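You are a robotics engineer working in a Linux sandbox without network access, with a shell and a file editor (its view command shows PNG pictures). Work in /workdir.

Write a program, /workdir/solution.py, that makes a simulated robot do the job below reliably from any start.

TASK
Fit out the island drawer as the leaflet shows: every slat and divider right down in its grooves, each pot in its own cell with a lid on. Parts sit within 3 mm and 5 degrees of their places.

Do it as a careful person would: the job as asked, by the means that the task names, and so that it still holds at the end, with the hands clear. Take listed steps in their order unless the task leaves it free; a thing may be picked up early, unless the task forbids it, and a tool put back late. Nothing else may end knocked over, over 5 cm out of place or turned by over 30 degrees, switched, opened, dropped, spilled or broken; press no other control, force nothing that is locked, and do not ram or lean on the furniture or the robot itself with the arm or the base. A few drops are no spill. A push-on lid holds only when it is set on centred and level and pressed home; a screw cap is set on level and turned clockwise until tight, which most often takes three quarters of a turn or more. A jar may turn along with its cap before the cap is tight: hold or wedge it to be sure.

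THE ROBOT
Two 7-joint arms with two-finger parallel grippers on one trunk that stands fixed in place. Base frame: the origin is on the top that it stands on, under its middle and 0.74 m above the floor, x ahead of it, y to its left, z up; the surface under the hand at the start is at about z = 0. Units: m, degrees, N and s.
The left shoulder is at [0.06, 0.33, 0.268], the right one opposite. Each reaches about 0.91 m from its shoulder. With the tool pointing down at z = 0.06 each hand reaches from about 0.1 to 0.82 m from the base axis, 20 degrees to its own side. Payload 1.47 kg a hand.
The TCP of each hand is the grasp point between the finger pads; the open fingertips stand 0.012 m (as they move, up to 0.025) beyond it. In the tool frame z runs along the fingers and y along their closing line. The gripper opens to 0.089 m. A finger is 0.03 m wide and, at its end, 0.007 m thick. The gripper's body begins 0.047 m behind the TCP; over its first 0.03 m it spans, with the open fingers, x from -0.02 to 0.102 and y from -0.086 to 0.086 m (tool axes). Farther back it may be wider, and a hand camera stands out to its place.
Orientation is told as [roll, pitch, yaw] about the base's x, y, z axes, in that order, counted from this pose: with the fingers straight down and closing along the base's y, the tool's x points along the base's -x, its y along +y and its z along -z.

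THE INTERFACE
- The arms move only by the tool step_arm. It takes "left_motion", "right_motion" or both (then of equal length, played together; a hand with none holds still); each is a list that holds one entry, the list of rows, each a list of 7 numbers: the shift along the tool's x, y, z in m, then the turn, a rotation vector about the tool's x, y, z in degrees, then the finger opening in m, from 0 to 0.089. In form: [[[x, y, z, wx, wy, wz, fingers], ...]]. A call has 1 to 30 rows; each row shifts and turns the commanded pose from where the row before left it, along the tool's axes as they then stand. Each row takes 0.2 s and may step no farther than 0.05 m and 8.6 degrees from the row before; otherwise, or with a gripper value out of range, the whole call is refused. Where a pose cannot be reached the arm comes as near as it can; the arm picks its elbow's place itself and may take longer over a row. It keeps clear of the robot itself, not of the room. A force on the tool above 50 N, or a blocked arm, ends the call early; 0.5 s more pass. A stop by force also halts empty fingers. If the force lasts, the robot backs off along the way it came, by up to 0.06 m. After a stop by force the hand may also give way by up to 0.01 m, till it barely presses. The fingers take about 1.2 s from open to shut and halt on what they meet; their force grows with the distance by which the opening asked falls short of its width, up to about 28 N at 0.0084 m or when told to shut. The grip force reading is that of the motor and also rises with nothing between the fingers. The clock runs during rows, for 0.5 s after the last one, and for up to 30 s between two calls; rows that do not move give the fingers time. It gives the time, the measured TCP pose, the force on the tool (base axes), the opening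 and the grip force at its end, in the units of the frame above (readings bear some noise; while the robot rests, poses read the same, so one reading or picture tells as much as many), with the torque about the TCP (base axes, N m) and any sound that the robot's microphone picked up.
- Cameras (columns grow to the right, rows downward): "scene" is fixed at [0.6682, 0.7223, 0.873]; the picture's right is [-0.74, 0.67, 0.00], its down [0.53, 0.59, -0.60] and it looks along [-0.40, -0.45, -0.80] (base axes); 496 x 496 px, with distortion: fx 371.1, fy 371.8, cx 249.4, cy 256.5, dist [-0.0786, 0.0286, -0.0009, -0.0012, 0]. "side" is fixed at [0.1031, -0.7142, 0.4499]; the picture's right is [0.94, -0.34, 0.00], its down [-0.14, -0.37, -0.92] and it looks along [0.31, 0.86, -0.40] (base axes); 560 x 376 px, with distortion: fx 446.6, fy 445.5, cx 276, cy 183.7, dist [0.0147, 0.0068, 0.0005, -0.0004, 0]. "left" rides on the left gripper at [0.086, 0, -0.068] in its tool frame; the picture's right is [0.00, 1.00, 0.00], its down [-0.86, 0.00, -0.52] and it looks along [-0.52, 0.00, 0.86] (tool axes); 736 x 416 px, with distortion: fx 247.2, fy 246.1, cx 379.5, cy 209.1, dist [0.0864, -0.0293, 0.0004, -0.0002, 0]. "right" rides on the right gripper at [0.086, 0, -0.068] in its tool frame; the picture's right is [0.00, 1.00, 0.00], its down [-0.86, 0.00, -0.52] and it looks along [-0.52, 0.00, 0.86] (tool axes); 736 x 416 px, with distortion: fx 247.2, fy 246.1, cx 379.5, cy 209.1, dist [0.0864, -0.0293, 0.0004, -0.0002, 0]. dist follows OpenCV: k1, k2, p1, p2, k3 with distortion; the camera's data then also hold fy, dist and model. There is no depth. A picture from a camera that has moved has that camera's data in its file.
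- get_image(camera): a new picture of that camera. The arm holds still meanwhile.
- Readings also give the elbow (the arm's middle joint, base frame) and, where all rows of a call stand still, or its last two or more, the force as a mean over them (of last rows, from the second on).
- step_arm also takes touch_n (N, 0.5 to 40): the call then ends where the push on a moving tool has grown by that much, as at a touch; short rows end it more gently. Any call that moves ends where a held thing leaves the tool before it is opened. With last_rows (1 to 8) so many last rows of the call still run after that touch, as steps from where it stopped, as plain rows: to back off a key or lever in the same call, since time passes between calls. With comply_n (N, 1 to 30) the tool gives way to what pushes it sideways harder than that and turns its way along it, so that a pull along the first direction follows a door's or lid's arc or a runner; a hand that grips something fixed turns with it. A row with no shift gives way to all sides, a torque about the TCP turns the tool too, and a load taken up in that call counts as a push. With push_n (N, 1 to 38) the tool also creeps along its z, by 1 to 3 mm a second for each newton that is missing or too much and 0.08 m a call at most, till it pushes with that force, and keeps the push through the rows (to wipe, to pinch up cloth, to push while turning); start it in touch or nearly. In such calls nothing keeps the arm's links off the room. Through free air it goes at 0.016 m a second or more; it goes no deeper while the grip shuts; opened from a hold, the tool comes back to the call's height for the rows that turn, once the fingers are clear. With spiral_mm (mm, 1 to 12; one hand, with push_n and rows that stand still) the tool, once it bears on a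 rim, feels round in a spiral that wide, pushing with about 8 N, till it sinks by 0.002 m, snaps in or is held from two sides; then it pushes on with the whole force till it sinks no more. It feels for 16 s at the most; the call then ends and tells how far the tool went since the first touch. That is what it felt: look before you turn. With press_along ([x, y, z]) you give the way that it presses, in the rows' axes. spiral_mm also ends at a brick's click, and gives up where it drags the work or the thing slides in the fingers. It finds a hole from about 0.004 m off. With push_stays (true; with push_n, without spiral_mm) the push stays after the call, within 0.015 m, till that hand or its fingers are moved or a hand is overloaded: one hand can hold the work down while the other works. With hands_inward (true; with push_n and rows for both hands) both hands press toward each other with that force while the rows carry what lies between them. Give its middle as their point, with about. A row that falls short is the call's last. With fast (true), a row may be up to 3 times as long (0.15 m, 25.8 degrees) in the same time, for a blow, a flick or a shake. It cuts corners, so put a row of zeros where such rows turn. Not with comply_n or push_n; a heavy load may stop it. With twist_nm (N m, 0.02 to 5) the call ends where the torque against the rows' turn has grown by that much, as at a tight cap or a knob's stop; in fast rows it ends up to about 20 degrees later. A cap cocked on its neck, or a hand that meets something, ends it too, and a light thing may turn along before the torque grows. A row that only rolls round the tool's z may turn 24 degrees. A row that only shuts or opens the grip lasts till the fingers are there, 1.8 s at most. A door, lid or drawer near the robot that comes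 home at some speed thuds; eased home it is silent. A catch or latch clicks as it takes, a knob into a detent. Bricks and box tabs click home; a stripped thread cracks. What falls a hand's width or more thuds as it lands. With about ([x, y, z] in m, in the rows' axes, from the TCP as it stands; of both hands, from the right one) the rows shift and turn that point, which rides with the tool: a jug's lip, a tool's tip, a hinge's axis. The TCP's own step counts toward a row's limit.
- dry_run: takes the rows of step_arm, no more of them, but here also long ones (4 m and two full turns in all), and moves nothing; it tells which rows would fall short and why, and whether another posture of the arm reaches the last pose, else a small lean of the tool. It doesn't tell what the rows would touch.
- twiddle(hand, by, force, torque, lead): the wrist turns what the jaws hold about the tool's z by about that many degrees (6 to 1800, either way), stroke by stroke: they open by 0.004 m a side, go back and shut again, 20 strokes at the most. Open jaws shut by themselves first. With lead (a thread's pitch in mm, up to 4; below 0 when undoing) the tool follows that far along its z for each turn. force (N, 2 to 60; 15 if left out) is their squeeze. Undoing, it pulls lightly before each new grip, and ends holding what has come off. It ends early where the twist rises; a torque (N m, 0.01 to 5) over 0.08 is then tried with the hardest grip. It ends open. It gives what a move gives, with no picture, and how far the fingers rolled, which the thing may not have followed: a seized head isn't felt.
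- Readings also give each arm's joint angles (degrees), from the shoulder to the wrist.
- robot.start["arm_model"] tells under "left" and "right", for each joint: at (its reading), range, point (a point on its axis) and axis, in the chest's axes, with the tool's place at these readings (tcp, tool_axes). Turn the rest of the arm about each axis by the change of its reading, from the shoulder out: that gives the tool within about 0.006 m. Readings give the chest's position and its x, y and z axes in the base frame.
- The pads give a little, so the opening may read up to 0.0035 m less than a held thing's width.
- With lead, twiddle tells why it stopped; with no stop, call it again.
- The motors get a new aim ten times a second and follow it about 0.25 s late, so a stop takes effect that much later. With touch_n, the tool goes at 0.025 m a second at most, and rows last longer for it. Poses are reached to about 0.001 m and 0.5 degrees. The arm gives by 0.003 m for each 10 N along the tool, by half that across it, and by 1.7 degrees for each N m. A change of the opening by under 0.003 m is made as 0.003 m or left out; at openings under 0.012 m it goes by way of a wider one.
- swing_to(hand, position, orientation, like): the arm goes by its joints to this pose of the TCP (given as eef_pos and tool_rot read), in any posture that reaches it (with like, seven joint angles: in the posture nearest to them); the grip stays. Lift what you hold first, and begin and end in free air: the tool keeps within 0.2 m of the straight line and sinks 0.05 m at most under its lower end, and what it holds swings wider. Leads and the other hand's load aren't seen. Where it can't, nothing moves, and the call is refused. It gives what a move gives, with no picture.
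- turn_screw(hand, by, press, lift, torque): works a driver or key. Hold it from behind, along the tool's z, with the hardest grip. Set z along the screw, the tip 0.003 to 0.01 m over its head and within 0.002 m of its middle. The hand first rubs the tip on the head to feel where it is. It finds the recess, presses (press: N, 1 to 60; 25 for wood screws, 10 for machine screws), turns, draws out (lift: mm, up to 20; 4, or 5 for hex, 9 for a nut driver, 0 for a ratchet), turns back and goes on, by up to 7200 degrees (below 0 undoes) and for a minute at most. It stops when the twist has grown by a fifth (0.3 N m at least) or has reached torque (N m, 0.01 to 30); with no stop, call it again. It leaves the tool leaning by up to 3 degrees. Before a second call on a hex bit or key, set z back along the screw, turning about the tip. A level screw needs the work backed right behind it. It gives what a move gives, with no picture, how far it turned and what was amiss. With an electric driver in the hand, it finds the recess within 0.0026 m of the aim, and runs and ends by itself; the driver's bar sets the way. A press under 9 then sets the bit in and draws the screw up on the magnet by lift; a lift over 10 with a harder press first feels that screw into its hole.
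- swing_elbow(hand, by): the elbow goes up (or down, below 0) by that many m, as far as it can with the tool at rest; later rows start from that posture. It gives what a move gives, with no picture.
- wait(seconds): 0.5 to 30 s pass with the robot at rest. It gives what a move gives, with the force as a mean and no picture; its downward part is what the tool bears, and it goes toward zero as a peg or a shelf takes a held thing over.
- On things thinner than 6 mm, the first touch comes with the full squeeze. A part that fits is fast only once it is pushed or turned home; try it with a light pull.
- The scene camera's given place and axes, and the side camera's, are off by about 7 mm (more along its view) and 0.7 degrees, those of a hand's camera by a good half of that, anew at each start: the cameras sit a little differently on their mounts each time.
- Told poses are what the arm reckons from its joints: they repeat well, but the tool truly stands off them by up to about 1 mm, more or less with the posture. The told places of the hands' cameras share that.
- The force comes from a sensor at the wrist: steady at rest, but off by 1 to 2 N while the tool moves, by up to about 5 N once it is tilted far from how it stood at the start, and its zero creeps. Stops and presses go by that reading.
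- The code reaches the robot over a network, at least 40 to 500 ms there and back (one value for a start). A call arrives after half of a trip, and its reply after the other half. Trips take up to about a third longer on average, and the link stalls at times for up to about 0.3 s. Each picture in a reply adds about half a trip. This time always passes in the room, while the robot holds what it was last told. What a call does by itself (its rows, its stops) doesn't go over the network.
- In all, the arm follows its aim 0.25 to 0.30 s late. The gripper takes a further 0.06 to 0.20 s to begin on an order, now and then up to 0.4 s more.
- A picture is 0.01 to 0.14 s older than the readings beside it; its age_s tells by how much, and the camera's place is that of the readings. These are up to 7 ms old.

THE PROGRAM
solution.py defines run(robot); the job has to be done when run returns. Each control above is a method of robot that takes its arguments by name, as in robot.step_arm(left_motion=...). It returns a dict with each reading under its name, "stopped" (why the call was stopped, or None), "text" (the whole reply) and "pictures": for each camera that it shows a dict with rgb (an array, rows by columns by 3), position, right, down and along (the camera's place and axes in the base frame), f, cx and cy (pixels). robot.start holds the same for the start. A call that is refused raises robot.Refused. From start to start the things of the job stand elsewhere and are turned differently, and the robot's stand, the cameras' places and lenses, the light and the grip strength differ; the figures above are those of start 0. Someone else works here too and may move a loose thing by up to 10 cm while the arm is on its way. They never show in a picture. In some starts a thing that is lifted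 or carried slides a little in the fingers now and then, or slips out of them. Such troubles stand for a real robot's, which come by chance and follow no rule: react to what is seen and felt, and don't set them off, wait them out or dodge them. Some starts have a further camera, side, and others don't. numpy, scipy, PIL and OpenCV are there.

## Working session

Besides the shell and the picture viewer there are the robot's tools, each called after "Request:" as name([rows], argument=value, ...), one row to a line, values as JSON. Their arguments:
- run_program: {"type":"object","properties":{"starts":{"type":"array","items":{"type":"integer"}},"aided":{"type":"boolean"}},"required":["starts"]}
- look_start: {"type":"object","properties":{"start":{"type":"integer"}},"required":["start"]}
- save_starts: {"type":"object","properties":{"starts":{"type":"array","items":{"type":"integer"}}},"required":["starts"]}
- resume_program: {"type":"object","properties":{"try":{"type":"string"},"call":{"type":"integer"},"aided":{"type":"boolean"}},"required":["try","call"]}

Start 0 reads:
clock: 0.0
left_eef_pos: [0.3839, 0.4684, 0.2938]
left_tool_rot: [0.0, 0.0, 0.1]
left_ft_force: [0.0, 0.0, 0.0]
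left_ft_torque: [0.0, 0.0, 0.0]
left_finger_gap: 0.0889
left_finger_force: 0.0
left_joint angles: [-36.4, -25.1, 11.0, 129.8, 4.8, 75.0, 152.3]
left_elbow: [0.0032, 0.2759, 0.555]
right_eef_pos: [0.4626, 0.0168, 0.2919]
right_tool_rot: [0.0, 0.0, 0.0]
right_ft_force: [0.0, 0.0, 0.0]
right_ft_torque: [0.0, 0.0, 0.0]
right_finger_gap: 0.0889
right_finger_force: 0.0
right_joint angles: [29.5, 10.6, 12.6, 93.7, -2.4, 76.0, -137.6]
right_elbow: [0.145, -0.2691, 0.547]
chest position: [-0.0001, -0.0002, 0.268]
chest axes: [[1.0, 0.0004, 0.0], [-0.0004, 1.0, 0.0], [0.0, 0.0, 1.0]]
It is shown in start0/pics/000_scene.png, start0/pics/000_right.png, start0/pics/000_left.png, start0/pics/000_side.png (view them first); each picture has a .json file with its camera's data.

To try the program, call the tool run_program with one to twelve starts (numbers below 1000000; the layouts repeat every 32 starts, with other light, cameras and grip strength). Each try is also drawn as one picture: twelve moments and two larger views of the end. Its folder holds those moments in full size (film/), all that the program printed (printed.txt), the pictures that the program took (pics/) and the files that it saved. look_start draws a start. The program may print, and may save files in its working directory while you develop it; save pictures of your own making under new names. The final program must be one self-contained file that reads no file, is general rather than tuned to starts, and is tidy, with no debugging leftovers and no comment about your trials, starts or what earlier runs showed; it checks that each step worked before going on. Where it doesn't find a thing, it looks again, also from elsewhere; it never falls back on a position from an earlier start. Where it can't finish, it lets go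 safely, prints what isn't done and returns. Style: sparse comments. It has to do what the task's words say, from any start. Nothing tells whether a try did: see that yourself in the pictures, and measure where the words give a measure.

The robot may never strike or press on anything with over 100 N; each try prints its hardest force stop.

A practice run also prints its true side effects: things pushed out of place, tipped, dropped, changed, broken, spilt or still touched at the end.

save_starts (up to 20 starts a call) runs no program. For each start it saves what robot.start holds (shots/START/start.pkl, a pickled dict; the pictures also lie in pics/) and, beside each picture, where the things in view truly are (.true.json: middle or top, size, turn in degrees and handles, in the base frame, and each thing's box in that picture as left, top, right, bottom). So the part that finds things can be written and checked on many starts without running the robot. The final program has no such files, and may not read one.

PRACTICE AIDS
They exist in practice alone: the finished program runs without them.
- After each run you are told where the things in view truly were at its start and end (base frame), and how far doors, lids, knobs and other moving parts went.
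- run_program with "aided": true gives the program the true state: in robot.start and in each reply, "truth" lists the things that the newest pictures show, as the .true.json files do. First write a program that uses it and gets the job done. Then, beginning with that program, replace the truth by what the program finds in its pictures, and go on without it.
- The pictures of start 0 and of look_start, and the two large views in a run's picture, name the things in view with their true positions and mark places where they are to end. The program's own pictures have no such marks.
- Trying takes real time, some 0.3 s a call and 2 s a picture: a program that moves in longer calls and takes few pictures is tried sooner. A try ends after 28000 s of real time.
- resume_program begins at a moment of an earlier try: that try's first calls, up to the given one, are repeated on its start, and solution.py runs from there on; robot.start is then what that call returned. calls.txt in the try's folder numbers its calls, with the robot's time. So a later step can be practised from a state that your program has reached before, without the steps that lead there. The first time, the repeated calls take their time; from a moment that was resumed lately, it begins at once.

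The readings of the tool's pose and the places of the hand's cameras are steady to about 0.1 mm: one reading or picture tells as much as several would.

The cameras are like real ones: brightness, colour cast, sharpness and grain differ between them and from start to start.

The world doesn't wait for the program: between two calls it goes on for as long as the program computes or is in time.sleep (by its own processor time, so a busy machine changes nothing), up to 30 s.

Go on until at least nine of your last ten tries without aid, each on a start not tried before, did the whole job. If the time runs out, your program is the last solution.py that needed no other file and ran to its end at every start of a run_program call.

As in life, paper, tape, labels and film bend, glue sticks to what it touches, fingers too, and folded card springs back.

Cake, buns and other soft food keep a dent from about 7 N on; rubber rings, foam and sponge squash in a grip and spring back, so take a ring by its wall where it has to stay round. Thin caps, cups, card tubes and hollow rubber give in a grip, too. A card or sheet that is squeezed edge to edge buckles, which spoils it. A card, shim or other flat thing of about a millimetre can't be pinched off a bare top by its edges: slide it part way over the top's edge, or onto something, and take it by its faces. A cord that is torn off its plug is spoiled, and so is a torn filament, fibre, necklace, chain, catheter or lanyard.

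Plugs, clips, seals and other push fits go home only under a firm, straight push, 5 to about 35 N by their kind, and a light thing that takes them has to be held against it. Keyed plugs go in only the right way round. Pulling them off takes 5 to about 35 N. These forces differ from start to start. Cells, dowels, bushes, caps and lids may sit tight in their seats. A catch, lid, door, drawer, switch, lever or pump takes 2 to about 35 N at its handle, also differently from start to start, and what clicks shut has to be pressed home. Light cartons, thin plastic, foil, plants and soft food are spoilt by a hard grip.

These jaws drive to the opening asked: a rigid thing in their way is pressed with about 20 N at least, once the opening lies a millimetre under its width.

```bash
cd /workdir && ls -laR . | head -60 && cat start0/pics/*.json; nproc; free -g; python3 -c "import cv2, scipy, numpy; print(cv2.__version__, scipy.__version__, numpy.__version__)"
```

```text
.:
total 16
drwxr-xr-x  4 agent agent 4096 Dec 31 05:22 .
drwxr-xr-x 22 root  root  4096 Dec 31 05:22 ..
drwxr-xr-x  2 agent agent 4096 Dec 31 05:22 pics
drwxr-xr-x  3 agent agent 4096 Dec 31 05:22 start0

./pics:
total 8
drwxr-xr-x 2 agent agent 4096 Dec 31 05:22 .
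drwxr-xr-x 4 agent agent 4096 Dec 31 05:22 ..

./start0:
total 12
drwxr-xr-x 3 agent agent 4096 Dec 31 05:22 .
drwxr-xr-x 4 agent agent 4096 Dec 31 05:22 ..
drwxr-xr-x 2 agent agent 4096 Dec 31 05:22 pics

./start0/pics:
total 1464
drwxr-xr-x 2 agent agent   4096 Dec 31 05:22 .
drwxr-xr-x 3 agent agent   4096 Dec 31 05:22 ..
-rw-r--r-- 1 agent agent    274 Jan  1  1970 000_left.json
-rw-r--r-- 1 agent agent 369927 Jan  1  1970 000_left.png
-rw-r--r-- 1 agent agent    268 Jan  1  1970 000_right.json
-rw-r--r-- 1 agent agent 369875 Jan  1  1970 000_right.png
-rw-r--r-- 1 agent agent    277 Jan  1  1970 000_scene.json
-rw-r--r-- 1 agent agent 410366 Jan  1  1970 000_scene.png
-rw-r--r-- 1 agent agent    276 Jan  1  1970 000_side.json
-rw-r--r-- 1 agent agent 314718 Jan  1  1970 000_side.png
{"position": [0.2972, 0.4685, 0.3609], "right": [-0.0006, 1.0, -0.003], "down": [0.8561, 0.002, 0.5168], "along": [0.5168, -0.0022, -0.8561], "f": 247.2, "cx": 379.5, "cy": 209.1, "fy": 246.1, "dist": [0.0864, -0.0293, 0.0004, -0.0002, 0], "model": "radial", "age_s": 0.035}{"position": [0.3759, 0.0166, 0.3592], "right": [0.0002, 1.0, -0.0022], "down": [0.856, 0.001, 0.517], "along": [0.517, -0.002, -0.856], "f": 247.2, "cx": 379.5, "cy": 209.1, "fy": 246.1, "dist": [0.0864, -0.0293, 0.0004, -0.0002, 0], "model": "radial", "age_s": 0.05}{"position": [0.6682, 0.7223, 0.873], "right": [-0.7435, 0.6687, 0.0], "down": [0.5334, 0.5931, -0.6031], "along": [-0.4033, -0.4484, -0.7977], "f": 371.1, "cx": 249.4, "cy": 256.5, "fy": 371.8, "dist": [-0.0786, 0.0286, -0.0009, -0.0012, 0], "model": "radial", "age_s": 0.047}{"position": [0.1031, -0.7142, 0.4499], "right": [0.9398, -0.3416, 0.0], "down": [-0.136, -0.3742, -0.9173], "along": [0.3134, 0.8621, -0.3982], "f": 446.6, "cx": 276.0, "cy": 183.7,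 "fy": 445.5, "dist": [0.0147, 0.0068, 0.0005, -0.0004, 0], "model": "radial", "age_s": 0.038}2
               total        used        free      shared  buff/cache   available
Mem:               3           0           3           0           0           3
Swap:              0           0           0
4.12.0 1.16.1 2.3.5
```

View /workdir/start0/pics/000_scene.png

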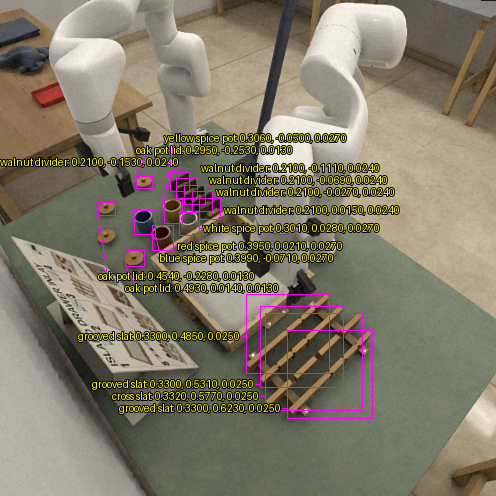

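View /workdir/start0/pics/000_right.png

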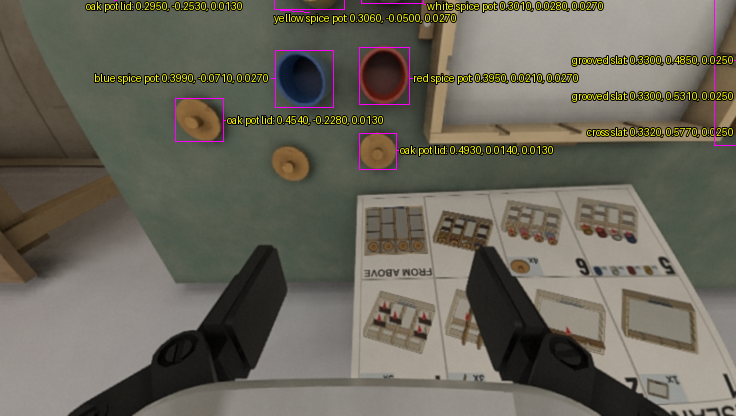

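View /workdir/start0/pics/000_left.png

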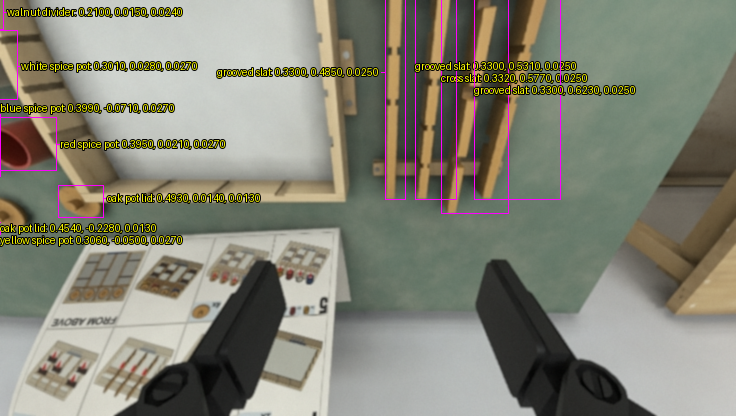

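View /workdir/start0/pics/000_side.png

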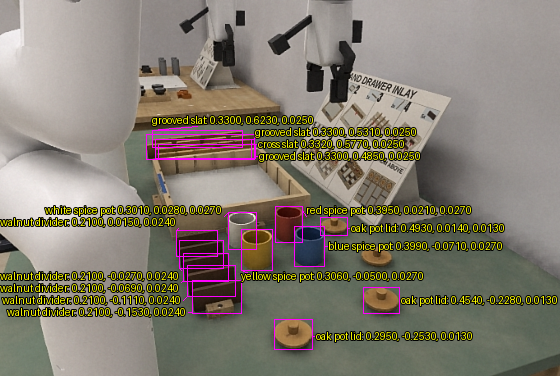

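Request:
save_starts(starts=[0,1,2,3,4,5,6,7,8,9,10,11,12,13,14,15])

```text
shots/0: start.pkl, pics/000_scene.true.json, pics/000_right.true.json, pics/000_left.true.json, pics/000_side.true.json
shots/1: start.pkl, pics/000_scene.true.json, pics/000_right.true.json, pics/000_left.true.json, pics/000_side.true.json
shots/2: start.pkl, pics/000_scene.true.json, pics/000_right.true.json, pics/000_left.true.json, pics/000_side.true.json
shots/3: start.pkl, pics/000_scene.true.json, pics/000_right.true.json, pics/000_left.true.json, pics/000_side.true.json
shots/4: start.pkl, pics/000_scene.true.json, pics/000_right.true.json, pics/000_left.true.json, pics/000_side.true.json
shots/5: start.pkl, pics/000_scene.true.json, pics/000_right.true.json, pics/000_left.true.json, pics/000_side.true.json
shots/6: start.pkl, pics/000_scene.true.json, pics/000_right.true.json, pics/000_left.true.json, pics/000_side.true.json
shots/7: start.pkl, pics/000_scene.true.json, pics/000_right.true.json, pics/000_left.true.json, pics/000_side.true.json
shots/8: start.pkl, pics/000_scene.true.json, pics/000_right.true.json, pics/000_left.true.json, pics/000_side.true.json
shots/9: start.pkl, pics/000_scene.true.json, pics/000_right.true.json, pics/000_left.true.json, pics/000_side.true.json
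shots/10: start.pkl, pics/000_scene.true.json, pics/000_right.true.json, pics/000_left.true.json, pics/000_side.true.json
shots/11: start.pkl, pics/000_scene.true.json, pics/000_right.true.json, pics/000_left.true.json, pics/000_side.true.json
shots/12: start.pkl, pics/000_scene.true.json, pics/000_right.true.json, pics/000_left.true.json, pics/000_side.true.json
shots/13: start.pkl, pics/000_scene.true.json, pics/000_right.true.json, pics/000_left.true.json, pics/000_side.true.json
shots/14: start.pkl, pics/000_scene.true.json, pics/000_right.true.json, pics/000_left.true.json, pics/000_side.true.json
shots/15: start.pkl, pics/000_scene.true.json, pics/000_right.true.json, pics/000_left.true.json, pics/000_side.true.json
```

```bash
cd /workdir && ls shots/0/pics && cat shots/0/pics/000_scene.true.json | head -c 9000; python3 -c "
import pickle
d=pickle.load(open('shots/0/start.pkl','rb'))
for k,v in d.items():
    if k=='pictures':
        for c,p in v.items(): print(c,{a:(b if a!='rgb' else b.shape) for a,b in p.items()})
    else: print(k,repr(v))
"
```

```text
000_left.json
000_left.png
000_left.true.json
000_right.json
000_right.png
000_right.true.json
000_scene.json
000_scene.png
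000_scene.true.json
000_side.json
000_side.png
000_side.true.json
{"time_s": 0.0, "things": [{"name": "cross slat", "centre": [0.332, 0.577, 0.025], "size": [0.323, 0.012, 0.042], "yaw": 0.0, "tilt": 0, "foot_top_z": [0.004, 0.046], "box": [265, 313, 362, 410]}, {"name": "grooved slat", "centre": [0.33, 0.485, 0.025], "size": [0.277, 0.012, 0.042], "yaw": 0.0, "tilt": 0, "foot_top_z": [0.004, 0.046], "box": [246, 294, 329, 373]}, {"name": "grooved slat", "centre": [0.33, 0.531, 0.025], "size": [0.277, 0.012, 0.042], "yaw": -180.0, "tilt": 0, "foot_top_z": [0.004, 0.046], "box": [260, 306, 343, 387]}, {"name": "grooved slat", "centre": [0.33, 0.623, 0.025], "size": [0.277, 0.012, 0.042], "yaw": 0.0, "tilt": 0, "foot_top_z": [0.004, 0.046], "box": [287, 330, 372, 418]}, {"name": "walnut divider", "centre": [0.21, 0.015, 0.024], "size": [0.075, 0.006, 0.04], "yaw": 0.0, "tilt": 0, "foot_top_z": [0.004, 0.044], "box": [199, 198, 220, 219]}, {"name": "walnut divider", "centre": [0.21, -0.027, 0.024], "size": [0.075, 0.006, 0.04], "yaw": 0.0, "tilt": 0, "foot_top_z": [0.004, 0.044], "box": [192, 191, 212, 211]}, {"name": "walnut divider", "centre": [0.21, -0.069, 0.024], "size": [0.075, 0.006, 0.04], "yaw": 0.0, "tilt": 0, "foot_top_z": [0.004, 0.044], "box": [184, 185, 205, 204]}, {"name": "walnut divider", "centre": [0.21, -0.111, 0.024], "size": [0.075, 0.006, 0.04], "yaw": 0.0, "tilt": 0, "foot_top_z": [0.004, 0.044], "box": [176, 178, 197, 198]}, {"name": "walnut divider", "centre": [0.21, -0.153, 0.024], "size": [0.075, 0.006, 0.04], "yaw": 0.0, "tilt": 0, "foot_top_z": [0.004, 0.044], "box": [170, 172, 189, 191]}, {"name": "blue spice pot", "centre": [0.399, -0.071, 0.027], "size": [0.054, 0.054, 0.054], "yaw": -95.0, "tilt": 0, "foot_top_z": [0.0, 0.054], "box": [134,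 210, 155, 234]}, {"name": "oak pot lid", "centre": [0.295, -0.253, 0.013], "size": [0.054, 0.054, 0.026], "yaw": -116.0, "tilt": 0, "foot_top_z": [0.0, 0.026], "box": [136, 176, 152, 188]}, {"name": "white spice pot", "centre": [0.301, 0.028, 0.027], "size": [0.054, 0.054, 0.054], "yaw": -81.0, "tilt": 0, "foot_top_z": [0.0, 0.054], "box": [179, 212, 199, 235]}, {"name": "oak pot lid", "centre": [0.454, -0.228, 0.013], "size": [0.054, 0.054, 0.026], "yaw": 95.0, "tilt": 0, "foot_top_z": [0.0, 0.026], "box": [98, 202, 115, 215]}, {"name": "red spice pot", "centre": [0.395, 0.021, 0.027], "size": [0.054, 0.054, 0.054], "yaw": -71.0, "tilt": 0, "foot_top_z": [0.0, 0.054], "box": [152, 225, 173, 250]}, {"name": "oak pot lid", "centre": [0.493, 0.014, 0.013], "size": [0.054, 0.054, 0.026], "yaw": -94.0, "tilt": 0, "foot_top_z": [0.0, 0.026], "box": [125, 250, 144, 266]}, {"name": "yellow spice pot", "centre": [0.306, -0.05, 0.027], "size": [0.054, 0.054, 0.054], "yaw": -87.0, "tilt": 0, "foot_top_z": [0.0, 0.054], "box": [164, 199, 182, 223]}]}stopped None
text 'clock: 0.0\nleft_eef_pos: [0.3839, 0.4684, 0.2938]\nleft_tool_rot: [0.0, 0.0, 0.1]\nleft_ft_force: [0.0, 0.0, 0.0]\nleft_ft_torque: [0.0, 0.0, 0.0]\nleft_finger_gap: 0.0889\nleft_finger_force: 0.0\nleft_joint angles: [-36.4, -25.1, 11.0, 129.8, 4.8, 75.0, 152.3]\nleft_elbow: [0.0032, 0.2759, 0.555]\nright_eef_pos: [0.4626, 0.0168, 0.2919]\nright_tool_rot: [0.0, 0.0, 0.0]\nright_ft_force: [0.0, 0.0, 0.0]\nright_ft_torque: [0.0, 0.0, 0.0]\nright_finger_gap: 0.0889\nright_finger_force: 0.0\nright_joint angles: [29.5, 10.6, 12.6, 93.7, -2.4, 76.0, -137.6]\nright_elbow: [0.145, -0.2691, 0.547]\nchest position: [-0.0001, -0.0002, 0.268]\nchest axes: [[1.0, 0.0004, 0.0], [-0.0004, 1.0, 0.0], [0.0, 0.0, 1.0]]'
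clock 0.0
left_eef_pos [0.3839, 0.4684, 0.2938]
left_tool_rot [0.0, 0.0, 0.1]
left_ft_force [0.0, 0.0, 0.0]
left_ft_torque [0.0, 0.0, 0.0]
left_finger_gap 0.0889
left_finger_force 0.0
left_joint angles [-36.4, -25.1, 11.0, 129.8, 4.8, 75.0, 152.3]
left_elbow [0.0032, 0.2759, 0.555]
right_eef_pos [0.4626, 0.0168, 0.2919]
right_tool_rot [0.0, 0.0, 0.0]
right_ft_force [0.0, 0.0, 0.0]
right_ft_torque [0.0, 0.0, 0.0]
right_finger_gap 0.0889
right_finger_force 0.0
right_joint angles [29.5, 10.6, 12.6, 93.7, -2.4, 76.0, -137.6]
right_elbow [0.145, -0.2691, 0.547]
chest position [-0.0001, -0.0002, 0.268]
chest axes [[1.0, 0.0004, 0.0], [-0.0004, 1.0, 0.0], [0.0, 0.0, 1.0]]
scene {'position': array([0.6682, 0.7223, 0.873 ]), 'right': array([-0.7435,  0.6687,  0.    ]), 'down': array([ 0.5334,  0.5931, -0.6031]), 'along': array([-0.4033, -0.4484, -0.7977]), 'f': 371.1, 'cx': 249.4, 'cy': 256.5, 'fy': 371.8, 'dist': array([-0.0786,  0.0286, -0.0009, -0.0012,  0.    ]), 'model': 'radial', 'age_s': 0.047, 'rgb': (496, 496, 3)}
right {'position': array([0.3759, 0.0166, 0.3592]), 'right': array([ 2.0e-04,  1.0e+00, -2.2e-03]), 'down': array([0.856, 0.001, 0.517]), 'along': array([ 0.517, -0.002, -0.856]), 'f': 247.2, 'cx': 379.5, 'cy': 209.1, 'fy': 246.1, 'dist': array([ 0.0864, -0.0293,  0.0004, -0.0002,  0.    ]), 'model': 'radial', 'age_s': 0.05, 'rgb': (416, 736, 3)}
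left {'position': array([0.2972, 0.4685, 0.3609]), 'right': array([-6.e-04,  1.e+00, -3.e-03]), 'down': array([0.8561, 0.002 , 0.5168]), 'along': array([ 0.5168, -0.0022, -0.8561]), 'f': 247.2, 'cx': 379.5, 'cy': 209.1, 'fy': 246.1, 'dist': array([ 0.0864, -0.0293,  0.0004, -0.0002,  0.    ]), 'model': 'radial', 'age_s': 0.035, 'rgb': (416, 736, 3)}
side {'position': array([ 0.1031, -0.7142,  0.4499]), 'right': array([ 0.9398, -0.3416,  0.    ]), 'down': array([-0.136 , -0.3742, -0.9173]), 'along': array([ 0.3134,  0.8621, -0.3982]), 'f': 446.6, 'cx': 276.0, 'cy': 183.7, 'fy': 445.5, 'dist': array([ 0.0147,  0.0068,  0.0005, -0.0004,  0.    ]), 'model': 'radial', 'age_s': 0.038, 'rgb': (376, 560, 3)}
arm_model {'left': {'at': [-36.42, -25.1, 10.98, 129.85, 4.83, 74.95, 152.32], 'range': [[-175.0, 175.0], [-116.0, 118.0], [-175.0, 175.0], [-3.0, 181.0], [-175.0, 175.0], [-95.0, 178.0], [-175.0, 175.0]], 'point': [[0.06, 0.33, 0.0], [0.06, 0.33, 0.0], [-0.04, 0.2562, 0.2654], [0.0035, 0.2759, 0.2872], [0.3171, 0.4332, 0.2726], [0.3171, 0.4332, 0.2726], [0.3843, 0.4685, 0.1755]], 'axis': [[0.0, 0.0, -1.0], [-0.5937, 0.8047, 0.0], [0.3414, 0.2518, -0.9056], [-0.444, 0.8924, 0.0808], [-0.8548, -0.4489, 0.2605], [-0.4651, 0.8853, -0.0005], [0.0006, 0.0008, 1.0]], 'slides': [False, False, False, False, False, False, False], 'tcp': [0.3842, 0.4684, 0.0257], 'tool_axes': [[-1.0, -0.0007, 0.0006], [-0.0007, 1.0, -0.0008], [-0.0006, -0.0008, -1.0]]}, 'right': {'at': [29.46, 10.56, 12.56, 93.73, -2.36, 75.98, -137.62], 'range': [[-175.0, 175.0], [-116.0, 118.0], [-175.0, 175.0], [-3.0, 181.0], [-175.0, 175.0], [-95.0, 178.0], [-175.0, 175.0]], 'point': [[0.06, -0.33, 0.0], [0.06, -0.33, 0.0], [0.1068, -0.3036, 0.2881], [0.145, -0.2689, 0.2787], [0.4064, -0.0345, 0.2708], [0.4064, -0.0345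, 0.2708], [0.4626, 0.0167, 0.1737]], 'axis': [[0.0, 0.0, 1.0], [-0.4919, 0.8707, 0.0], [0.1596, 0.0902, 0.9831], [-0.6663, 0.7447, 0.0399], [0.7165, 0.6541, -0.2425], [-0.6742, 0.7386, 0.0], [-0.0001, -0.0001, -1.0]], 'slides': [False, False, False, False, False, False, False], 'tcp': [0.4625, 0.0167, 0.0239], 'tool_axes': [[-1.0, -0.0002, 0.0001], [-0.0002, 1.0, -0.0001], [-0.0001, -0.0001, -1.0]]}}
```

Request:
save_starts(starts=[16,17,18,19,20,21,22,23,24,25,26,27,28,29,30,31])

```text
shots/16: start.pkl, pics/000_scene.true.json, pics/000_right.true.json, pics/000_left.true.json, pics/000_side.true.json
shots/17: start.pkl, pics/000_scene.true.json, pics/000_right.true.json, pics/000_left.true.json, pics/000_side.true.json
shots/18: start.pkl, pics/000_scene.true.json, pics/000_right.true.json, pics/000_left.true.json, pics/000_side.true.json
shots/19: start.pkl, pics/000_scene.true.json, pics/000_right.true.json, pics/000_left.true.json, pics/000_side.true.json
shots/20: start.pkl, pics/000_scene.true.json, pics/000_right.true.json, pics/000_left.true.json, pics/000_side.true.json
shots/21: start.pkl, pics/000_scene.true.json, pics/000_right.true.json, pics/000_left.true.json, pics/000_side.true.json
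shots/22: start.pkl, pics/000_scene.true.json, pics/000_right.true.json, pics/000_left.true.json, pics/000_side.true.json
shots/23: start.pkl, pics/000_scene.true.json, pics/000_right.true.json, pics/000_left.true.json, pics/000_side.true.json
shots/24: start.pkl, pics/000_scene.true.json, pics/000_right.true.json, pics/000_left.true.json, pics/000_side.true.json
shots/25: start.pkl, pics/000_scene.true.json, pics/000_right.true.json, pics/000_left.true.json, pics/000_side.true.json
shots/26: start.pkl, pics/000_scene.true.json, pics/000_right.true.json, pics/000_left.true.json, pics/000_side.true.json
shots/27: start.pkl, pics/000_scene.true.json, pics/000_right.true.json, pics/000_left.true.json, pics/000_side.true.json
shots/28: start.pkl, pics/000_scene.true.json, pics/000_right.true.json, pics/000_left.true.json, pics/000_side.true.json
shots/29: start.pkl, pics/000_scene.true.json, pics/000_right.true.json, pics/000_left.true.json, pics/000_side.true.json
shots/30: start.pkl, pics/000_scene.true.json, pics/000_right.true.json, pics/000_left.true.json, pics/000_side.true.json
shots/31: start.pkl, pics/000_scene.true.json, pics/000_right.true.json, pics/000_left.true.json, pics/000_side.true.json
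```

```bash
cd /workdir && mkdir -p tmp && cat > mont.py <<'E'
import sys,cv2,numpy as np
def mont(files,out,cols,scale=1,labels=None):
    ims=[cv2.imread(f) if isinstance(f,str) else f for f in files]
    ims=[cv2.resize(i,None,fx=scale,fy=scale,interpolation=cv2.INTER_CUBIC if scale>1 else cv2.INTER_AREA) for i in ims]
    h=max(i.shape[0] for i in ims);w=max(i.shape[1] for i in ims)
    rows=(len(ims)+cols-1)//cols
    M=np.zeros((rows*h,cols*w,3),np.uint8)
    for k,i in enumerate(ims):
        i=i.copy()
        if labels: cv2.putText(i,str(labels[k]),(4,16),0,0.55,(0,255,255),2)
        M[k//cols*h:k//cols*h+i.shape[0],k%cols*w:k%cols*w+i.shape[1]]=i
    cv2.imwrite(out,M)
if __name__=='__main__':
    mont(sys.argv[4:],sys.argv[1],int(sys.argv[2]),float(sys.argv[3]),labels=[f.split('/')[-3]+'/'+f.split('/')[-1] if f.count('/')>1 else f for f in sys.argv[4:]])
E
python3 mont.py tmp/m.png 4 0.9 shots/{0,1,2,3,4,5,6,7,8,9,10,11}/pics/000_scene.png
```

```text
(no output)
```

View /workdir/tmp/m.png

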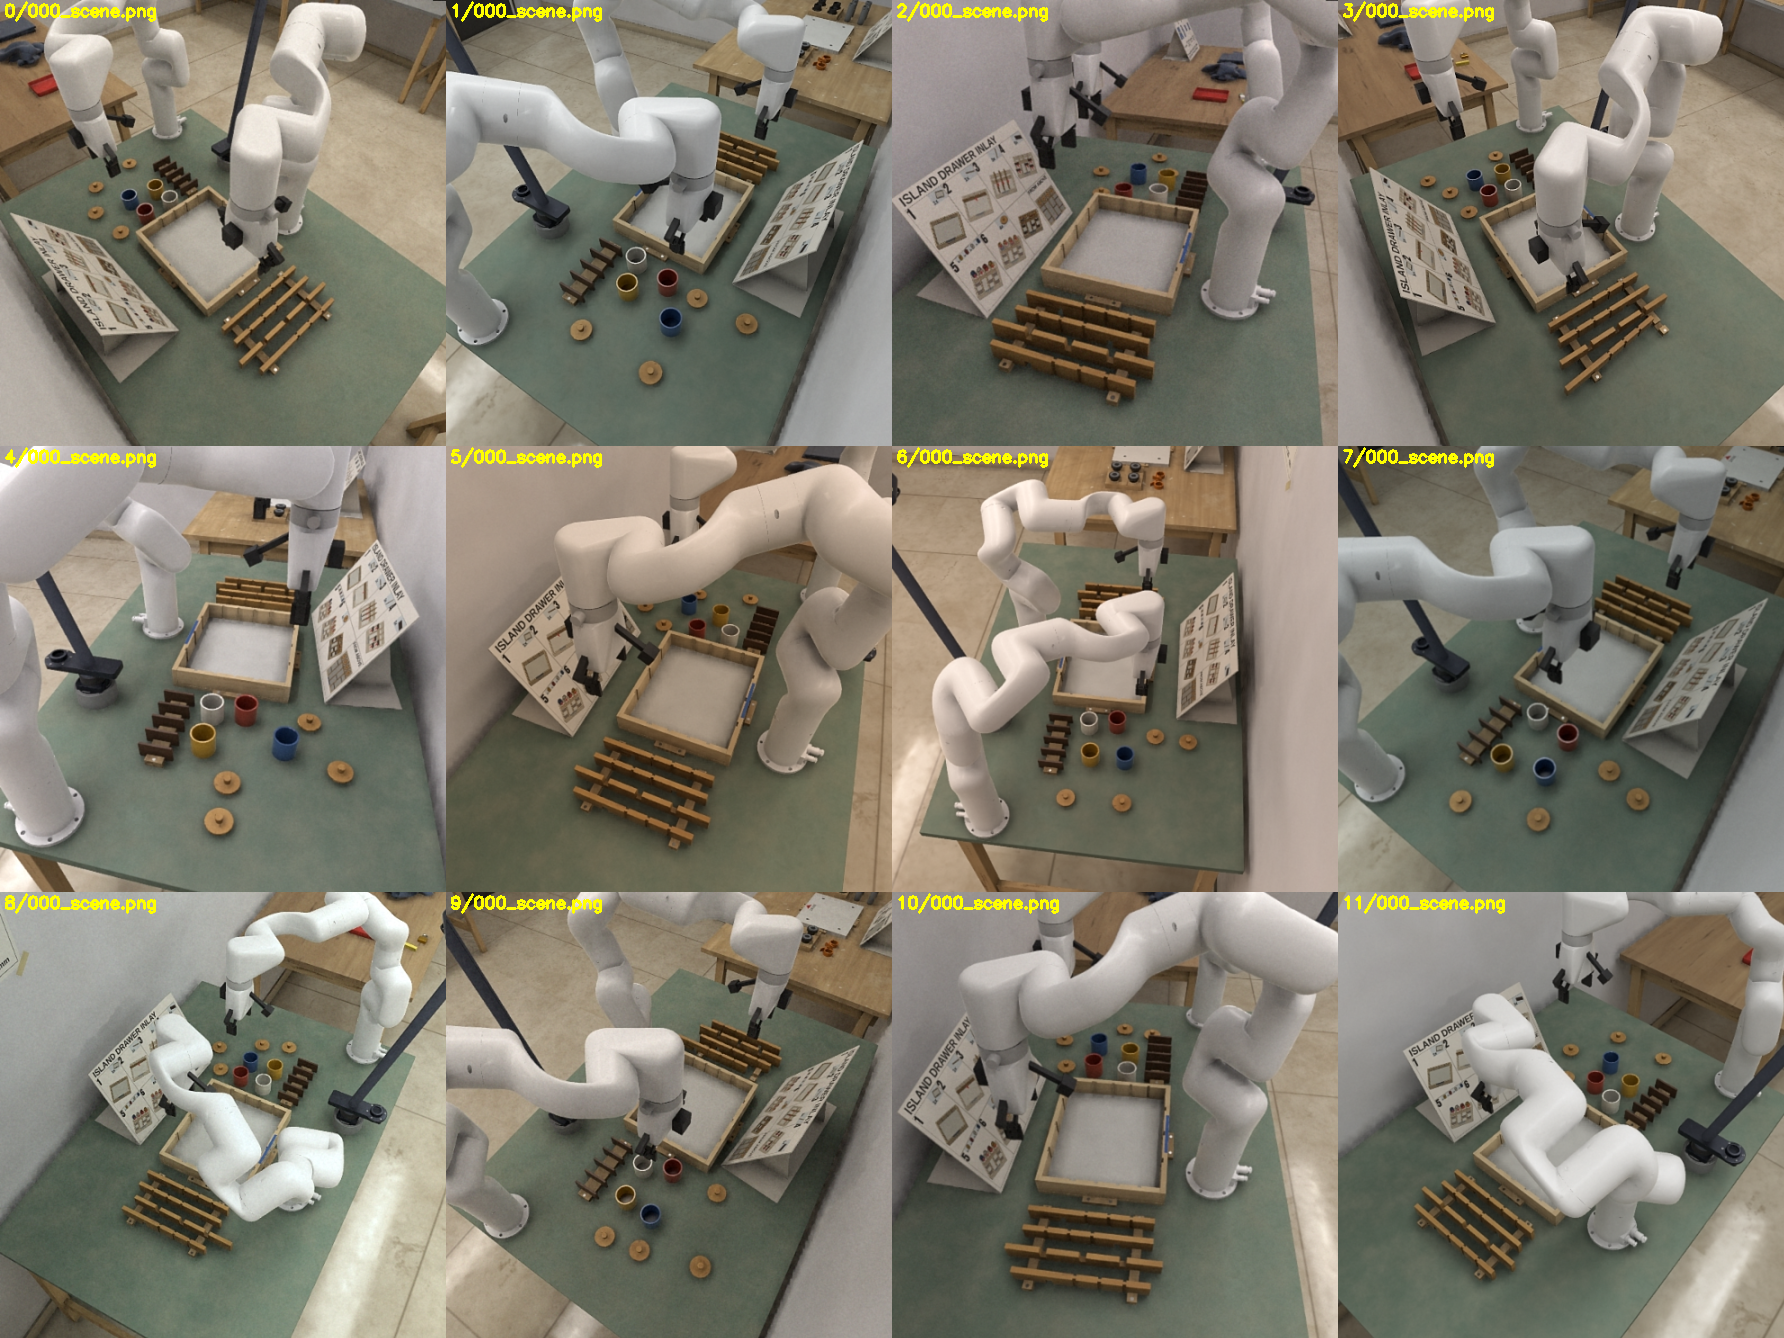

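```bash
cd /workdir && cat > tab.py <<'E'
import json,glob,pickle
def things(s):
    T={}
    for f in glob.glob(f'shots/{s}/pics/*.true.json'):
        for t in json.load(open(f))['things']:
            T[(t['name'],tuple(t.get('centre',t.get('top',[]))))]=t
    return list(T.values())
if __name__=='__main__':
  for s in range(32):
    T=things(s)
    d=pickle.load(open(f'shots/{s}/start.pkl','rb'))
    print('==',s,d['left_eef_pos'],d['right_eef_pos'],d['left_tool_rot'],d['chest position'],list(d['pictures']))
    for key in ['cross','grooved','divider','spice','lid']:
        L=sorted([t for t in T if key in t['name']],key=lambda t:t['centre'][1])
        if s<6: print('  ',key,' '.join(f"{t['name'][:1] if key=='spice' else ''}({t['centre'][0]:.3f},{t['centre'][1]:.3f},{t['yaw']:.0f})" for t in L), set(tuple(t['size']) for t in L))
    o=[t for t in T if not any(k in t['name'] for k in ['cross','grooved','divider','spice','lid'])]
    if o: print(o)
E
python3 tab.py
```

```text
== 0 [0.3839, 0.4684, 0.2938] [0.4626, 0.0168, 0.2919] [0.0, 0.0, 0.1] [-0.0001, -0.0002, 0.268] ['scene', 'right', 'left', 'side']
   cross (0.332,0.577,0) {(0.323, 0.012, 0.042)}
   grooved (0.330,0.485,0) (0.330,0.531,-180) (0.330,0.623,0) {(0.277, 0.012, 0.042)}
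   divider (0.210,-0.153,0) (0.210,-0.111,0) (0.210,-0.069,0) (0.210,-0.027,0) (0.210,0.015,0) {(0.075, 0.006, 0.04)}
   spice b(0.399,-0.071,-95) y(0.306,-0.050,-87) r(0.395,0.021,-71) w(0.301,0.028,-81) {(0.054, 0.054, 0.054)}
   lid (0.295,-0.253,-116) (0.454,-0.228,95) (0.493,0.014,-94) {(0.054, 0.054, 0.026)}
== 1 [0.4547, 0.4547, 0.2514] [0.4626, -0.0073, 0.2831] [0.0, 0.0, 0.0] [0.0, -0.0, 0.2679] ['scene', 'right', 'left', 'side']
   cross (0.332,0.577,0) {(0.323, 0.012, 0.042)}
   grooved (0.330,0.485,0) (0.330,0.531,-180) (0.330,0.623,0) {(0.277, 0.012, 0.042)}
   divider (0.210,-0.153,0) (0.210,-0.111,0) (0.210,-0.069,0) (0.210,-0.027,0) (0.210,0.015,0) {(0.075, 0.006, 0.04)}
   spice b(0.471,-0.095,-56) y(0.326,-0.068,-87) r(0.407,-0.004,-69) w(0.299,0.012,-63) {(0.054, 0.054, 0.054)}
   lid (0.289,-0.218,111) (0.491,-0.217,57) (0.491,0.005,-15) {(0.054, 0.054, 0.026)}
== 2 [0.432, 0.3489, 0.3073] [0.5172, -0.0262, 0.2599] [0.0, 0.0, 0.1] [-0.0001, 0.0002, 0.2681] ['scene', 'right', 'left', 'side']
   cross (0.332,0.577,0) {(0.323, 0.012, 0.042)}
   grooved (0.330,0.485,0) (0.330,0.531,-180) (0.330,0.623,0) {(0.277, 0.012, 0.042)}
   divider (0.210,-0.153,0) (0.210,-0.111,0) (0.210,-0.069,0) (0.210,-0.027,0) (0.210,0.015,0) {(0.075, 0.006, 0.04)}
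   spice b(0.394,-0.111,-98) y(0.298,-0.098,-89) w(0.302,0.001,-83) r(0.401,0.025,-89) {(0.054, 0.054, 0.054)}
   lid (0.364,-0.282,133) (0.303,-0.181,-86) (0.478,0.007,-101) {(0.054, 0.054, 0.026)}
== 3 [0.43, 0.4748, 0.2468] [0.4625, 0.0188, 0.3434] [0.0, 0.0, -0.2] [-0.0001, -0.0, 0.2681] ['scene', 'right', 'left', 'side']
   cross (0.332,0.577,0) {(0.323, 0.012, 0.042)}
   grooved (0.330,0.485,0) (0.330,0.531,-180) (0.378,0.618,6) {(0.277, 0.012, 0.042)}
   divider (0.210,-0.153,0) (0.210,-0.111,0) (0.210,-0.069,0) (0.210,-0.027,0) (0.210,0.015,0) {(0.075, 0.006, 0.04)}
   spice b(0.402,-0.110,-87) y(0.308,-0.087,-101) r(0.393,-0.015,-80) w(0.314,0.005,-80) {(0.054, 0.054, 0.054)}
   lid (0.540,-0.218,-100) (0.278,-0.212,7) (0.476,-0.002,-98) {(0.054, 0.054, 0.026)}
== 4 [0.3301, 0.4195, 0.3566] [0.4626, -0.0034, 0.3262] [-0.1, -0.1, 0.0] [0.0001, 0.0001, 0.268] ['scene', 'right', 'left', 'side']
   cross (0.332,0.577,0) {(0.323, 0.012, 0.042)}
   grooved (0.330,0.485,0) (0.330,0.531,-180) (0.330,0.623,0) {(0.277, 0.012, 0.042)}
   divider (0.210,-0.153,0) (0.210,-0.111,0) (0.210,-0.069,0) (0.210,-0.027,0) (0.210,0.015,0) {(0.075, 0.006, 0.04)}
   spice y(0.300,-0.105,-97) b(0.473,-0.074,-108) w(0.297,-0.009,-89) r(0.374,0.005,-73) {(0.054, 0.054, 0.054)}
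   lid (0.373,-0.272,-28) (0.371,-0.185,176) (0.523,0.019,156) {(0.054, 0.054, 0.026)}
== 5 [0.4299, 0.4751, 0.2935] [0.4624, -0.0173, 0.2502] [0.1, 0.0, 0.0] [0.0001, -0.0001, 0.2678] ['scene', 'right', 'left', 'side']
   cross (0.332,0.577,0) {(0.323, 0.012, 0.042)}
   grooved (0.330,0.485,0) (0.330,0.531,-180) (0.330,0.623,0) {(0.277, 0.012, 0.042)}
   divider (0.210,-0.153,0) (0.210,-0.111,0) (0.210,-0.069,0) (0.210,-0.027,0) (0.210,0.015,0) {(0.075, 0.006, 0.04)}
   spice b(0.465,-0.093,-119) y(0.349,-0.076,-71) w(0.294,0.008,-82) r(0.396,0.022,95) {(0.054, 0.054, 0.054)}
   lid (0.283,-0.223,117) (0.458,-0.181,-86) (0.511,0.017,-100) {(0.054, 0.054, 0.026)}
== 6 [0.4412, 0.3882, 0.2939] [0.4619, -0.0275, 0.3185] [0.0, 0.0, 0.1] [0.0002, 0.0002, 0.268] ['scene', 'right', 'left', 'side']
== 7 [0.4483, 0.4579, 0.2851] [0.3901, 0.0315, 0.3348] [0.0, -0.1, 0.0] [0.0002, -0.0, 0.2678] ['scene', 'right', 'left', 'side']
== 8 [0.3882, 0.3846, 0.336] [0.3905, 0.0353, 0.3204] [0.0, 0.0, 0.1] [-0.0001, -0.0, 0.268] ['scene', 'right', 'left', 'side']
== 9 [0.4206, 0.4201, 0.2943] [0.3902, -0.0314, 0.3066] [0.1, 0.0, 0.1] [0.0, -0.0, 0.268] ['scene', 'right', 'left', 'side']
== 10 [0.4584, 0.4175, 0.2792] [0.4621, 0.0226, 0.2933] [0.1, -0.1, 0.0] [0.0, 0.0, 0.268] ['scene', 'right', 'left', 'side']
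== 11 [0.4125, 0.3394, 0.2596] [0.463, -0.0034, 0.3562] [0.0, 0.0, 0.0] [-0.0001, 0.0001, 0.2681] ['scene', 'right', 'left', 'side']
== 12 [0.4432, 0.4184, 0.2802] [0.4596, 0.0542, 0.2574] [0.0, 0.0, 0.0] [-0.0001, 0.0, 0.2679] ['scene', 'right', 'left', 'side']
== 13 [0.4279, 0.3433, 0.3564] [0.5206, -0.0173, 0.283] [0.0, 0.0, 0.0] [-0.0001, 0.0001, 0.2681] ['scene', 'right', 'left', 'side']
== 14 [0.366, 0.2832, 0.3205] [0.3905, -0.0288, 0.311] [0.2, 0.3, -0.2] [-0.0001, -0.0001, 0.268] ['scene', 'right', 'left', 'side']
== 15 [0.3546, 0.297, 0.3565] [0.4627, 0.0152, 0.2608] [0.0, 0.0, 0.0] [0.0001, -0.0001, 0.2682] ['scene', 'right', 'left', 'side']
== 16 [0.3511, 0.3947, 0.3389] [0.4619, 0.0232, 0.2684] [0.1, -0.1, 0.0] [-0.0001, -0.0001, 0.2681] ['scene', 'right', 'left', 'side']
== 17 [0.4742, 0.4081, 0.3109] [0.5437, -0.0076, 0.2582] [0.0, 0.0, 0.0] [-0.0, 0.0001, 0.2681] ['scene', 'right', 'left', 'side']
== 18 [0.4165, 0.493, 0.2776] [0.4628, 0.0088, 0.3105] [0.0, -0.1, 0.0] [-0.0002, 0.0, 0.2679] ['scene', 'right', 'left', 'side']
== 19 [0.377, 0.4112, 0.3534] [0.4995, -0.038, 0.3445] [0.0, 0.0, 0.2] [0.0001, -0.0, 0.268] ['scene', 'right', 'left', 'side']
== 20 [0.3932, 0.3612, 0.2717] [0.4619, 0.0281, 0.2613] [0.0, 0.0, 0.0] [-0.0, 0.0001, 0.2679] ['scene', 'right', 'left', 'side']
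== 21 [0.4174, 0.4677, 0.2522] [0.4625, 0.0028, 0.2949] [0.0, 0.0, 0.0] [0.0, 0.0001, 0.2678] ['scene', 'right', 'left', 'side']
== 22 [0.423, 0.4814, 0.3075] [0.5346, -0.0092, 0.2926] [0.0, 0.0, 0.0] [0.0001, 0.0001, 0.268] ['scene', 'right', 'left', 'side']
== 23 [0.3887, 0.3956, 0.3125] [0.4627, -0.0144, 0.3081] [0.0, 0.0, 0.0] [-0.0002, -0.0001, 0.2681] ['scene', 'right', 'left', 'side']
== 24 [0.3765, 0.367, 0.3357] [0.3904, 0.0284, 0.2934] [0.0, 0.1, 0.0] [0.0, 0.0001, 0.2681] ['scene', 'right', 'left', 'side']
== 25 [0.4225, 0.4331, 0.2721] [0.4625, 0.0151, 0.2998] [0.0, 0.0, 0.0] [-0.0001, 0.0002, 0.268] ['scene', 'right', 'left', 'side']
== 26 [0.4037, 0.3505, 0.2638] [0.4976, -0.0162, 0.3101] [0.0, 0.0, 0.1] [-0.0, 0.0001, 0.2679] ['scene', 'right', 'left', 'side']
== 27 [0.3699, 0.365, 0.3568] [0.4619, 0.0214, 0.2468] [-0.1, -0.1, -0.1] [-0.0, 0.0001, 0.268] ['scene', 'right', 'left', 'side']
== 28 [0.4538, 0.4528, 0.2827] [0.4608, 0.0514, 0.2658] [-0.3, 0.0, 0.3] [-0.0001, 0.0002, 0.268] ['scene', 'right', 'left', 'side']
== 29 [0.4039, 0.3567, 0.3276] [0.5245, -0.0035, 0.2621] [0.0, 0.0, 0.0] [-0.0, -0.0, 0.2681] ['scene', 'right', 'left', 'side']
== 30 [0.4099, 0.4479, 0.3335] [0.3908, -0.0265, 0.3363] [0.0, 0.0, 0.0] [-0.0001, 0.0, 0.2681] ['scene', 'right', 'left', 'side']
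== 31 [0.462, 0.4316, 0.2564] [0.3899, -0.0334, 0.2888] [0.0, 0.0, 0.1] [0.0001, -0.0001, 0.268] ['scene', 'right', 'left', 'side']
```

```bash
cd /workdir && cat > tab2.py <<'E'
from tab import *
import collections
for key in ['cross','grooved','divider']:
    C=collections.defaultdict(list)
    for s in range(32):
        for t in things(s):
            if key in t['name']: C[(tuple(t['centre']),t['yaw'],t['tilt'])].append(s)
    for k,v in C.items(): print(key,k,len(v),v if len(v)<5 else '')
for s in range(32):
    T=things(s)
    print(s,' '.join(f"{t['name'][:1]}({t['centre'][0]:.2f},{t['centre'][1]:.2f})"+('' if t['tilt']==0 else 'T%d'%t['tilt']) for t in sorted(T,key=lambda t:('lid' in t['name'],t['name'])) if 'pot' in t['name']))
E
python3 tab2.py; python3 mont.py tmp/m.png 3 1 shots/{0,1,2,3,4,5,6,7,8,9,10,11}/pics/000_side.png
```

```text
cross ((0.332, 0.577, 0.025), 0.0, 0) 24 
cross ((0.293, 0.577, 0.025), 0.0, 0) 1 [8]
cross ((0.327, 0.577, 0.025), 1.0, 0) 1 [9]
cross ((0.382, 0.577, 0.025), 0.0, 0) 4 [13, 14, 22, 29]
cross ((0.383, 0.577, 0.025), 1.0, 0) 1 [25]
cross ((0.329, 0.577, 0.025), 0.0, 0) 1 [27]
grooved ((0.33, 0.485, 0.025), 0.0, 0) 25 
grooved ((0.33, 0.531, 0.025), -180.0, 0) 27 
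grooved ((0.33, 0.623, 0.025), 0.0, 0) 26 
grooved ((0.378, 0.618, 0.024), 6.0, 1) 1 [3]
grooved ((0.26, 0.486, 0.024), -179.0, 1) 1 [9]
grooved ((0.38, 0.485, 0.025), 0.0, 0) 4 [13, 14, 25, 29]
grooved ((0.38, 0.531, 0.025), -180.0, 0) 5 
grooved ((0.38, 0.623, 0.025), 0.0, 0) 4 [13, 14, 25, 29]
grooved ((0.301, 0.449, 0.021), -178.0, 0) 1 [22]
grooved ((0.364, 0.721, 0.021), -177.0, 0) 1 [22]
grooved ((0.231, 0.446, 0.021), 3.0, 0) 1 [23]
divider ((0.21, 0.015, 0.024), 0.0, 0) 27 
divider ((0.21, -0.027, 0.024), 0.0, 0) 27 
divider ((0.21, -0.069, 0.024), 0.0, 0) 27 
divider ((0.21, -0.111, 0.024), 0.0, 0) 27 
divider ((0.21, -0.153, 0.024), 0.0, 0) 27 
divider ((0.26, 0.015, 0.024), 0.0, 0) 5 
divider ((0.26, -0.027, 0.024), 0.0, 0) 5 
divider ((0.26, -0.069, 0.024), 0.0, 0) 5 
divider ((0.26, -0.111, 0.024), 0.0, 0) 5 
divider ((0.26, -0.153, 0.024), 0.0, 0) 5 
0 b(0.40,-0.07) r(0.40,0.02) w(0.30,0.03) y(0.31,-0.05) o(0.29,-0.25) o(0.45,-0.23) o(0.49,0.01)
1 b(0.47,-0.10) r(0.41,-0.00) w(0.30,0.01) y(0.33,-0.07) o(0.29,-0.22) o(0.49,-0.22) o(0.49,0.01)
2 b(0.39,-0.11) r(0.40,0.03) w(0.30,0.00) y(0.30,-0.10) o(0.30,-0.18) o(0.36,-0.28) o(0.48,0.01)
3 b(0.40,-0.11) r(0.39,-0.01) w(0.31,0.01) y(0.31,-0.09) o(0.28,-0.21) o(0.54,-0.22) o(0.48,-0.00)
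4 b(0.47,-0.07) r(0.37,0.01) w(0.30,-0.01) y(0.30,-0.10) o(0.37,-0.27) o(0.37,-0.18) o(0.52,0.02)
5 b(0.47,-0.09) r(0.40,0.02) w(0.29,0.01) y(0.35,-0.08) o(0.28,-0.22) o(0.46,-0.18) o(0.51,0.02)
6 b(0.42,-0.11) r(0.39,0.02) w(0.30,0.00) y(0.32,-0.11) o(0.27,-0.25) o(0.43,-0.24) o(0.51,-0.01)
7 b(0.40,-0.09) r(0.39,0.02) w(0.29,0.03) y(0.29,-0.12) o(0.27,-0.26) o(0.45,-0.19) o(0.53,0.01)
8 b(0.40,-0.07) r(0.40,0.01) w(0.31,0.00) y(0.30,-0.08) o(0.31,-0.21) o(0.40,-0.18) o(0.48,-0.01)
9 b(0.41,-0.12) r(0.38,0.02) w(0.30,-0.01) y(0.32,-0.11) o(0.33,-0.23) o(0.43,-0.21) o(0.52,0.04)
10 b(0.40,-0.11) r(0.40,-0.01) w(0.30,0.02) y(0.30,-0.07) o(0.24,-0.20) o(0.33,-0.22) o(0.49,-0.02)
11 b(0.41,-0.13) r(0.39,-0.03) w(0.31,0.01) y(0.30,-0.09) o(0.29,-0.27) o(0.47,-0.26) o(0.49,0.00)
12 b(0.39,-0.07) r(0.37,0.02) w(0.29,0.00) y(0.32,-0.10) o(0.30,-0.28) o(0.33,-0.18) o(0.51,-0.01)
13 b(0.50,-0.07) r(0.44,0.01) w(0.36,0.02) y(0.36,-0.08) o(0.30,-0.24) o(0.49,-0.21) o(0.56,0.01)
14 b(0.43,-0.11) r(0.44,0.01) w(0.36,0.03) y(0.35,-0.11) o(0.35,-0.24) o(0.48,-0.25) o(0.52,0.01)
15 b(0.42,-0.09) r(0.38,-0.01) w(0.31,0.01) y(0.29,-0.09) o(0.29,-0.22) o(0.49,-0.24) o(0.46,0.01)
16 b(0.42,-0.07) r(0.39,0.01) w(0.31,0.03) y(0.33,-0.11) o(0.12,-0.17) o(0.44,-0.23) o(0.47,0.01)
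17 b(0.39,-0.08) r(0.38,0.01) w(0.30,0.02) y(0.32,-0.08) o(0.33,-0.21) o(0.42,-0.22) o(0.50,-0.01)
18 b(0.39,-0.13) r(0.38,0.01) w(0.30,-0.00) y(0.30,-0.09) o(0.30,-0.19) o(0.54,-0.22) o(0.48,-0.03)
19 b(0.40,-0.07) r(0.39,0.02) w(0.32,0.02) y(0.30,-0.11) o(0.28,-0.27) o(0.39,-0.23) o(0.49,0.03)
20 b(0.39,-0.11) r(0.39,0.01) w(0.32,0.02) y(0.30,-0.08) o(0.30,-0.21) o(0.45,-0.27) o(0.47,0.00)
21 b(0.39,-0.07) r(0.38,0.01) w(0.30,0.03) y(0.30,-0.12) o(0.27,-0.22) o(0.38,-0.30) o(0.51,0.03)
22 b(0.46,-0.10) r(0.45,0.00) w(0.36,0.01) y(0.36,-0.08) o(0.48,-0.18) o(0.29,-0.30) o(0.58,0.00)
23 b(0.40,-0.12) r(0.40,-0.01) w(0.32,-0.00) y(0.30,-0.08) o(0.28,-0.21) o(0.54,-0.24) o(0.52,-0.01)
24 b(0.41,-0.07) r(0.40,0.02) w(0.31,-0.00) y(0.30,-0.09) o(0.34,-0.16) o(0.53,-0.18) o(0.52,0.01)
25 b(0.49,-0.08) r(0.44,0.02) w(0.34,0.02) y(0.39,-0.09) o(0.28,-0.24) o(0.44,-0.18) o(0.54,0.01)
26 b(0.39,-0.08) r(0.39,0.03) w(0.31,0.01) y(0.32,-0.11) o(0.30,-0.25) o(0.39,-0.23) o(0.51,0.01)
27 b(0.38,-0.12) r(0.38,0.00) w(0.29,0.02) y(0.30,-0.08) o(0.32,-0.24) o(0.48,-0.20) o(0.54,0.06)
28 b(0.39,-0.08) r(0.40,0.01) w(0.32,0.01) y(0.30,-0.08) o(0.34,-0.27) o(0.32,-0.18) o(0.55,0.03)
29 b(0.46,-0.12) r(0.45,0.00) w(0.36,0.02) y(0.36,-0.07) o(0.36,-0.25) o(0.51,-0.22) o(0.54,-0.00)
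30 b(0.39,-0.11) r(0.40,-0.02) w(0.31,0.02) y(0.31,-0.06) o(0.30,-0.25) o(0.44,-0.23) o(0.47,0.01)
31 b(0.39,-0.11) r(0.38,-0.03) w(0.30,0.00) y(0.30,-0.08) o(0.28,-0.22) o(0.40,-0.23) o(0.53,0.10)
```

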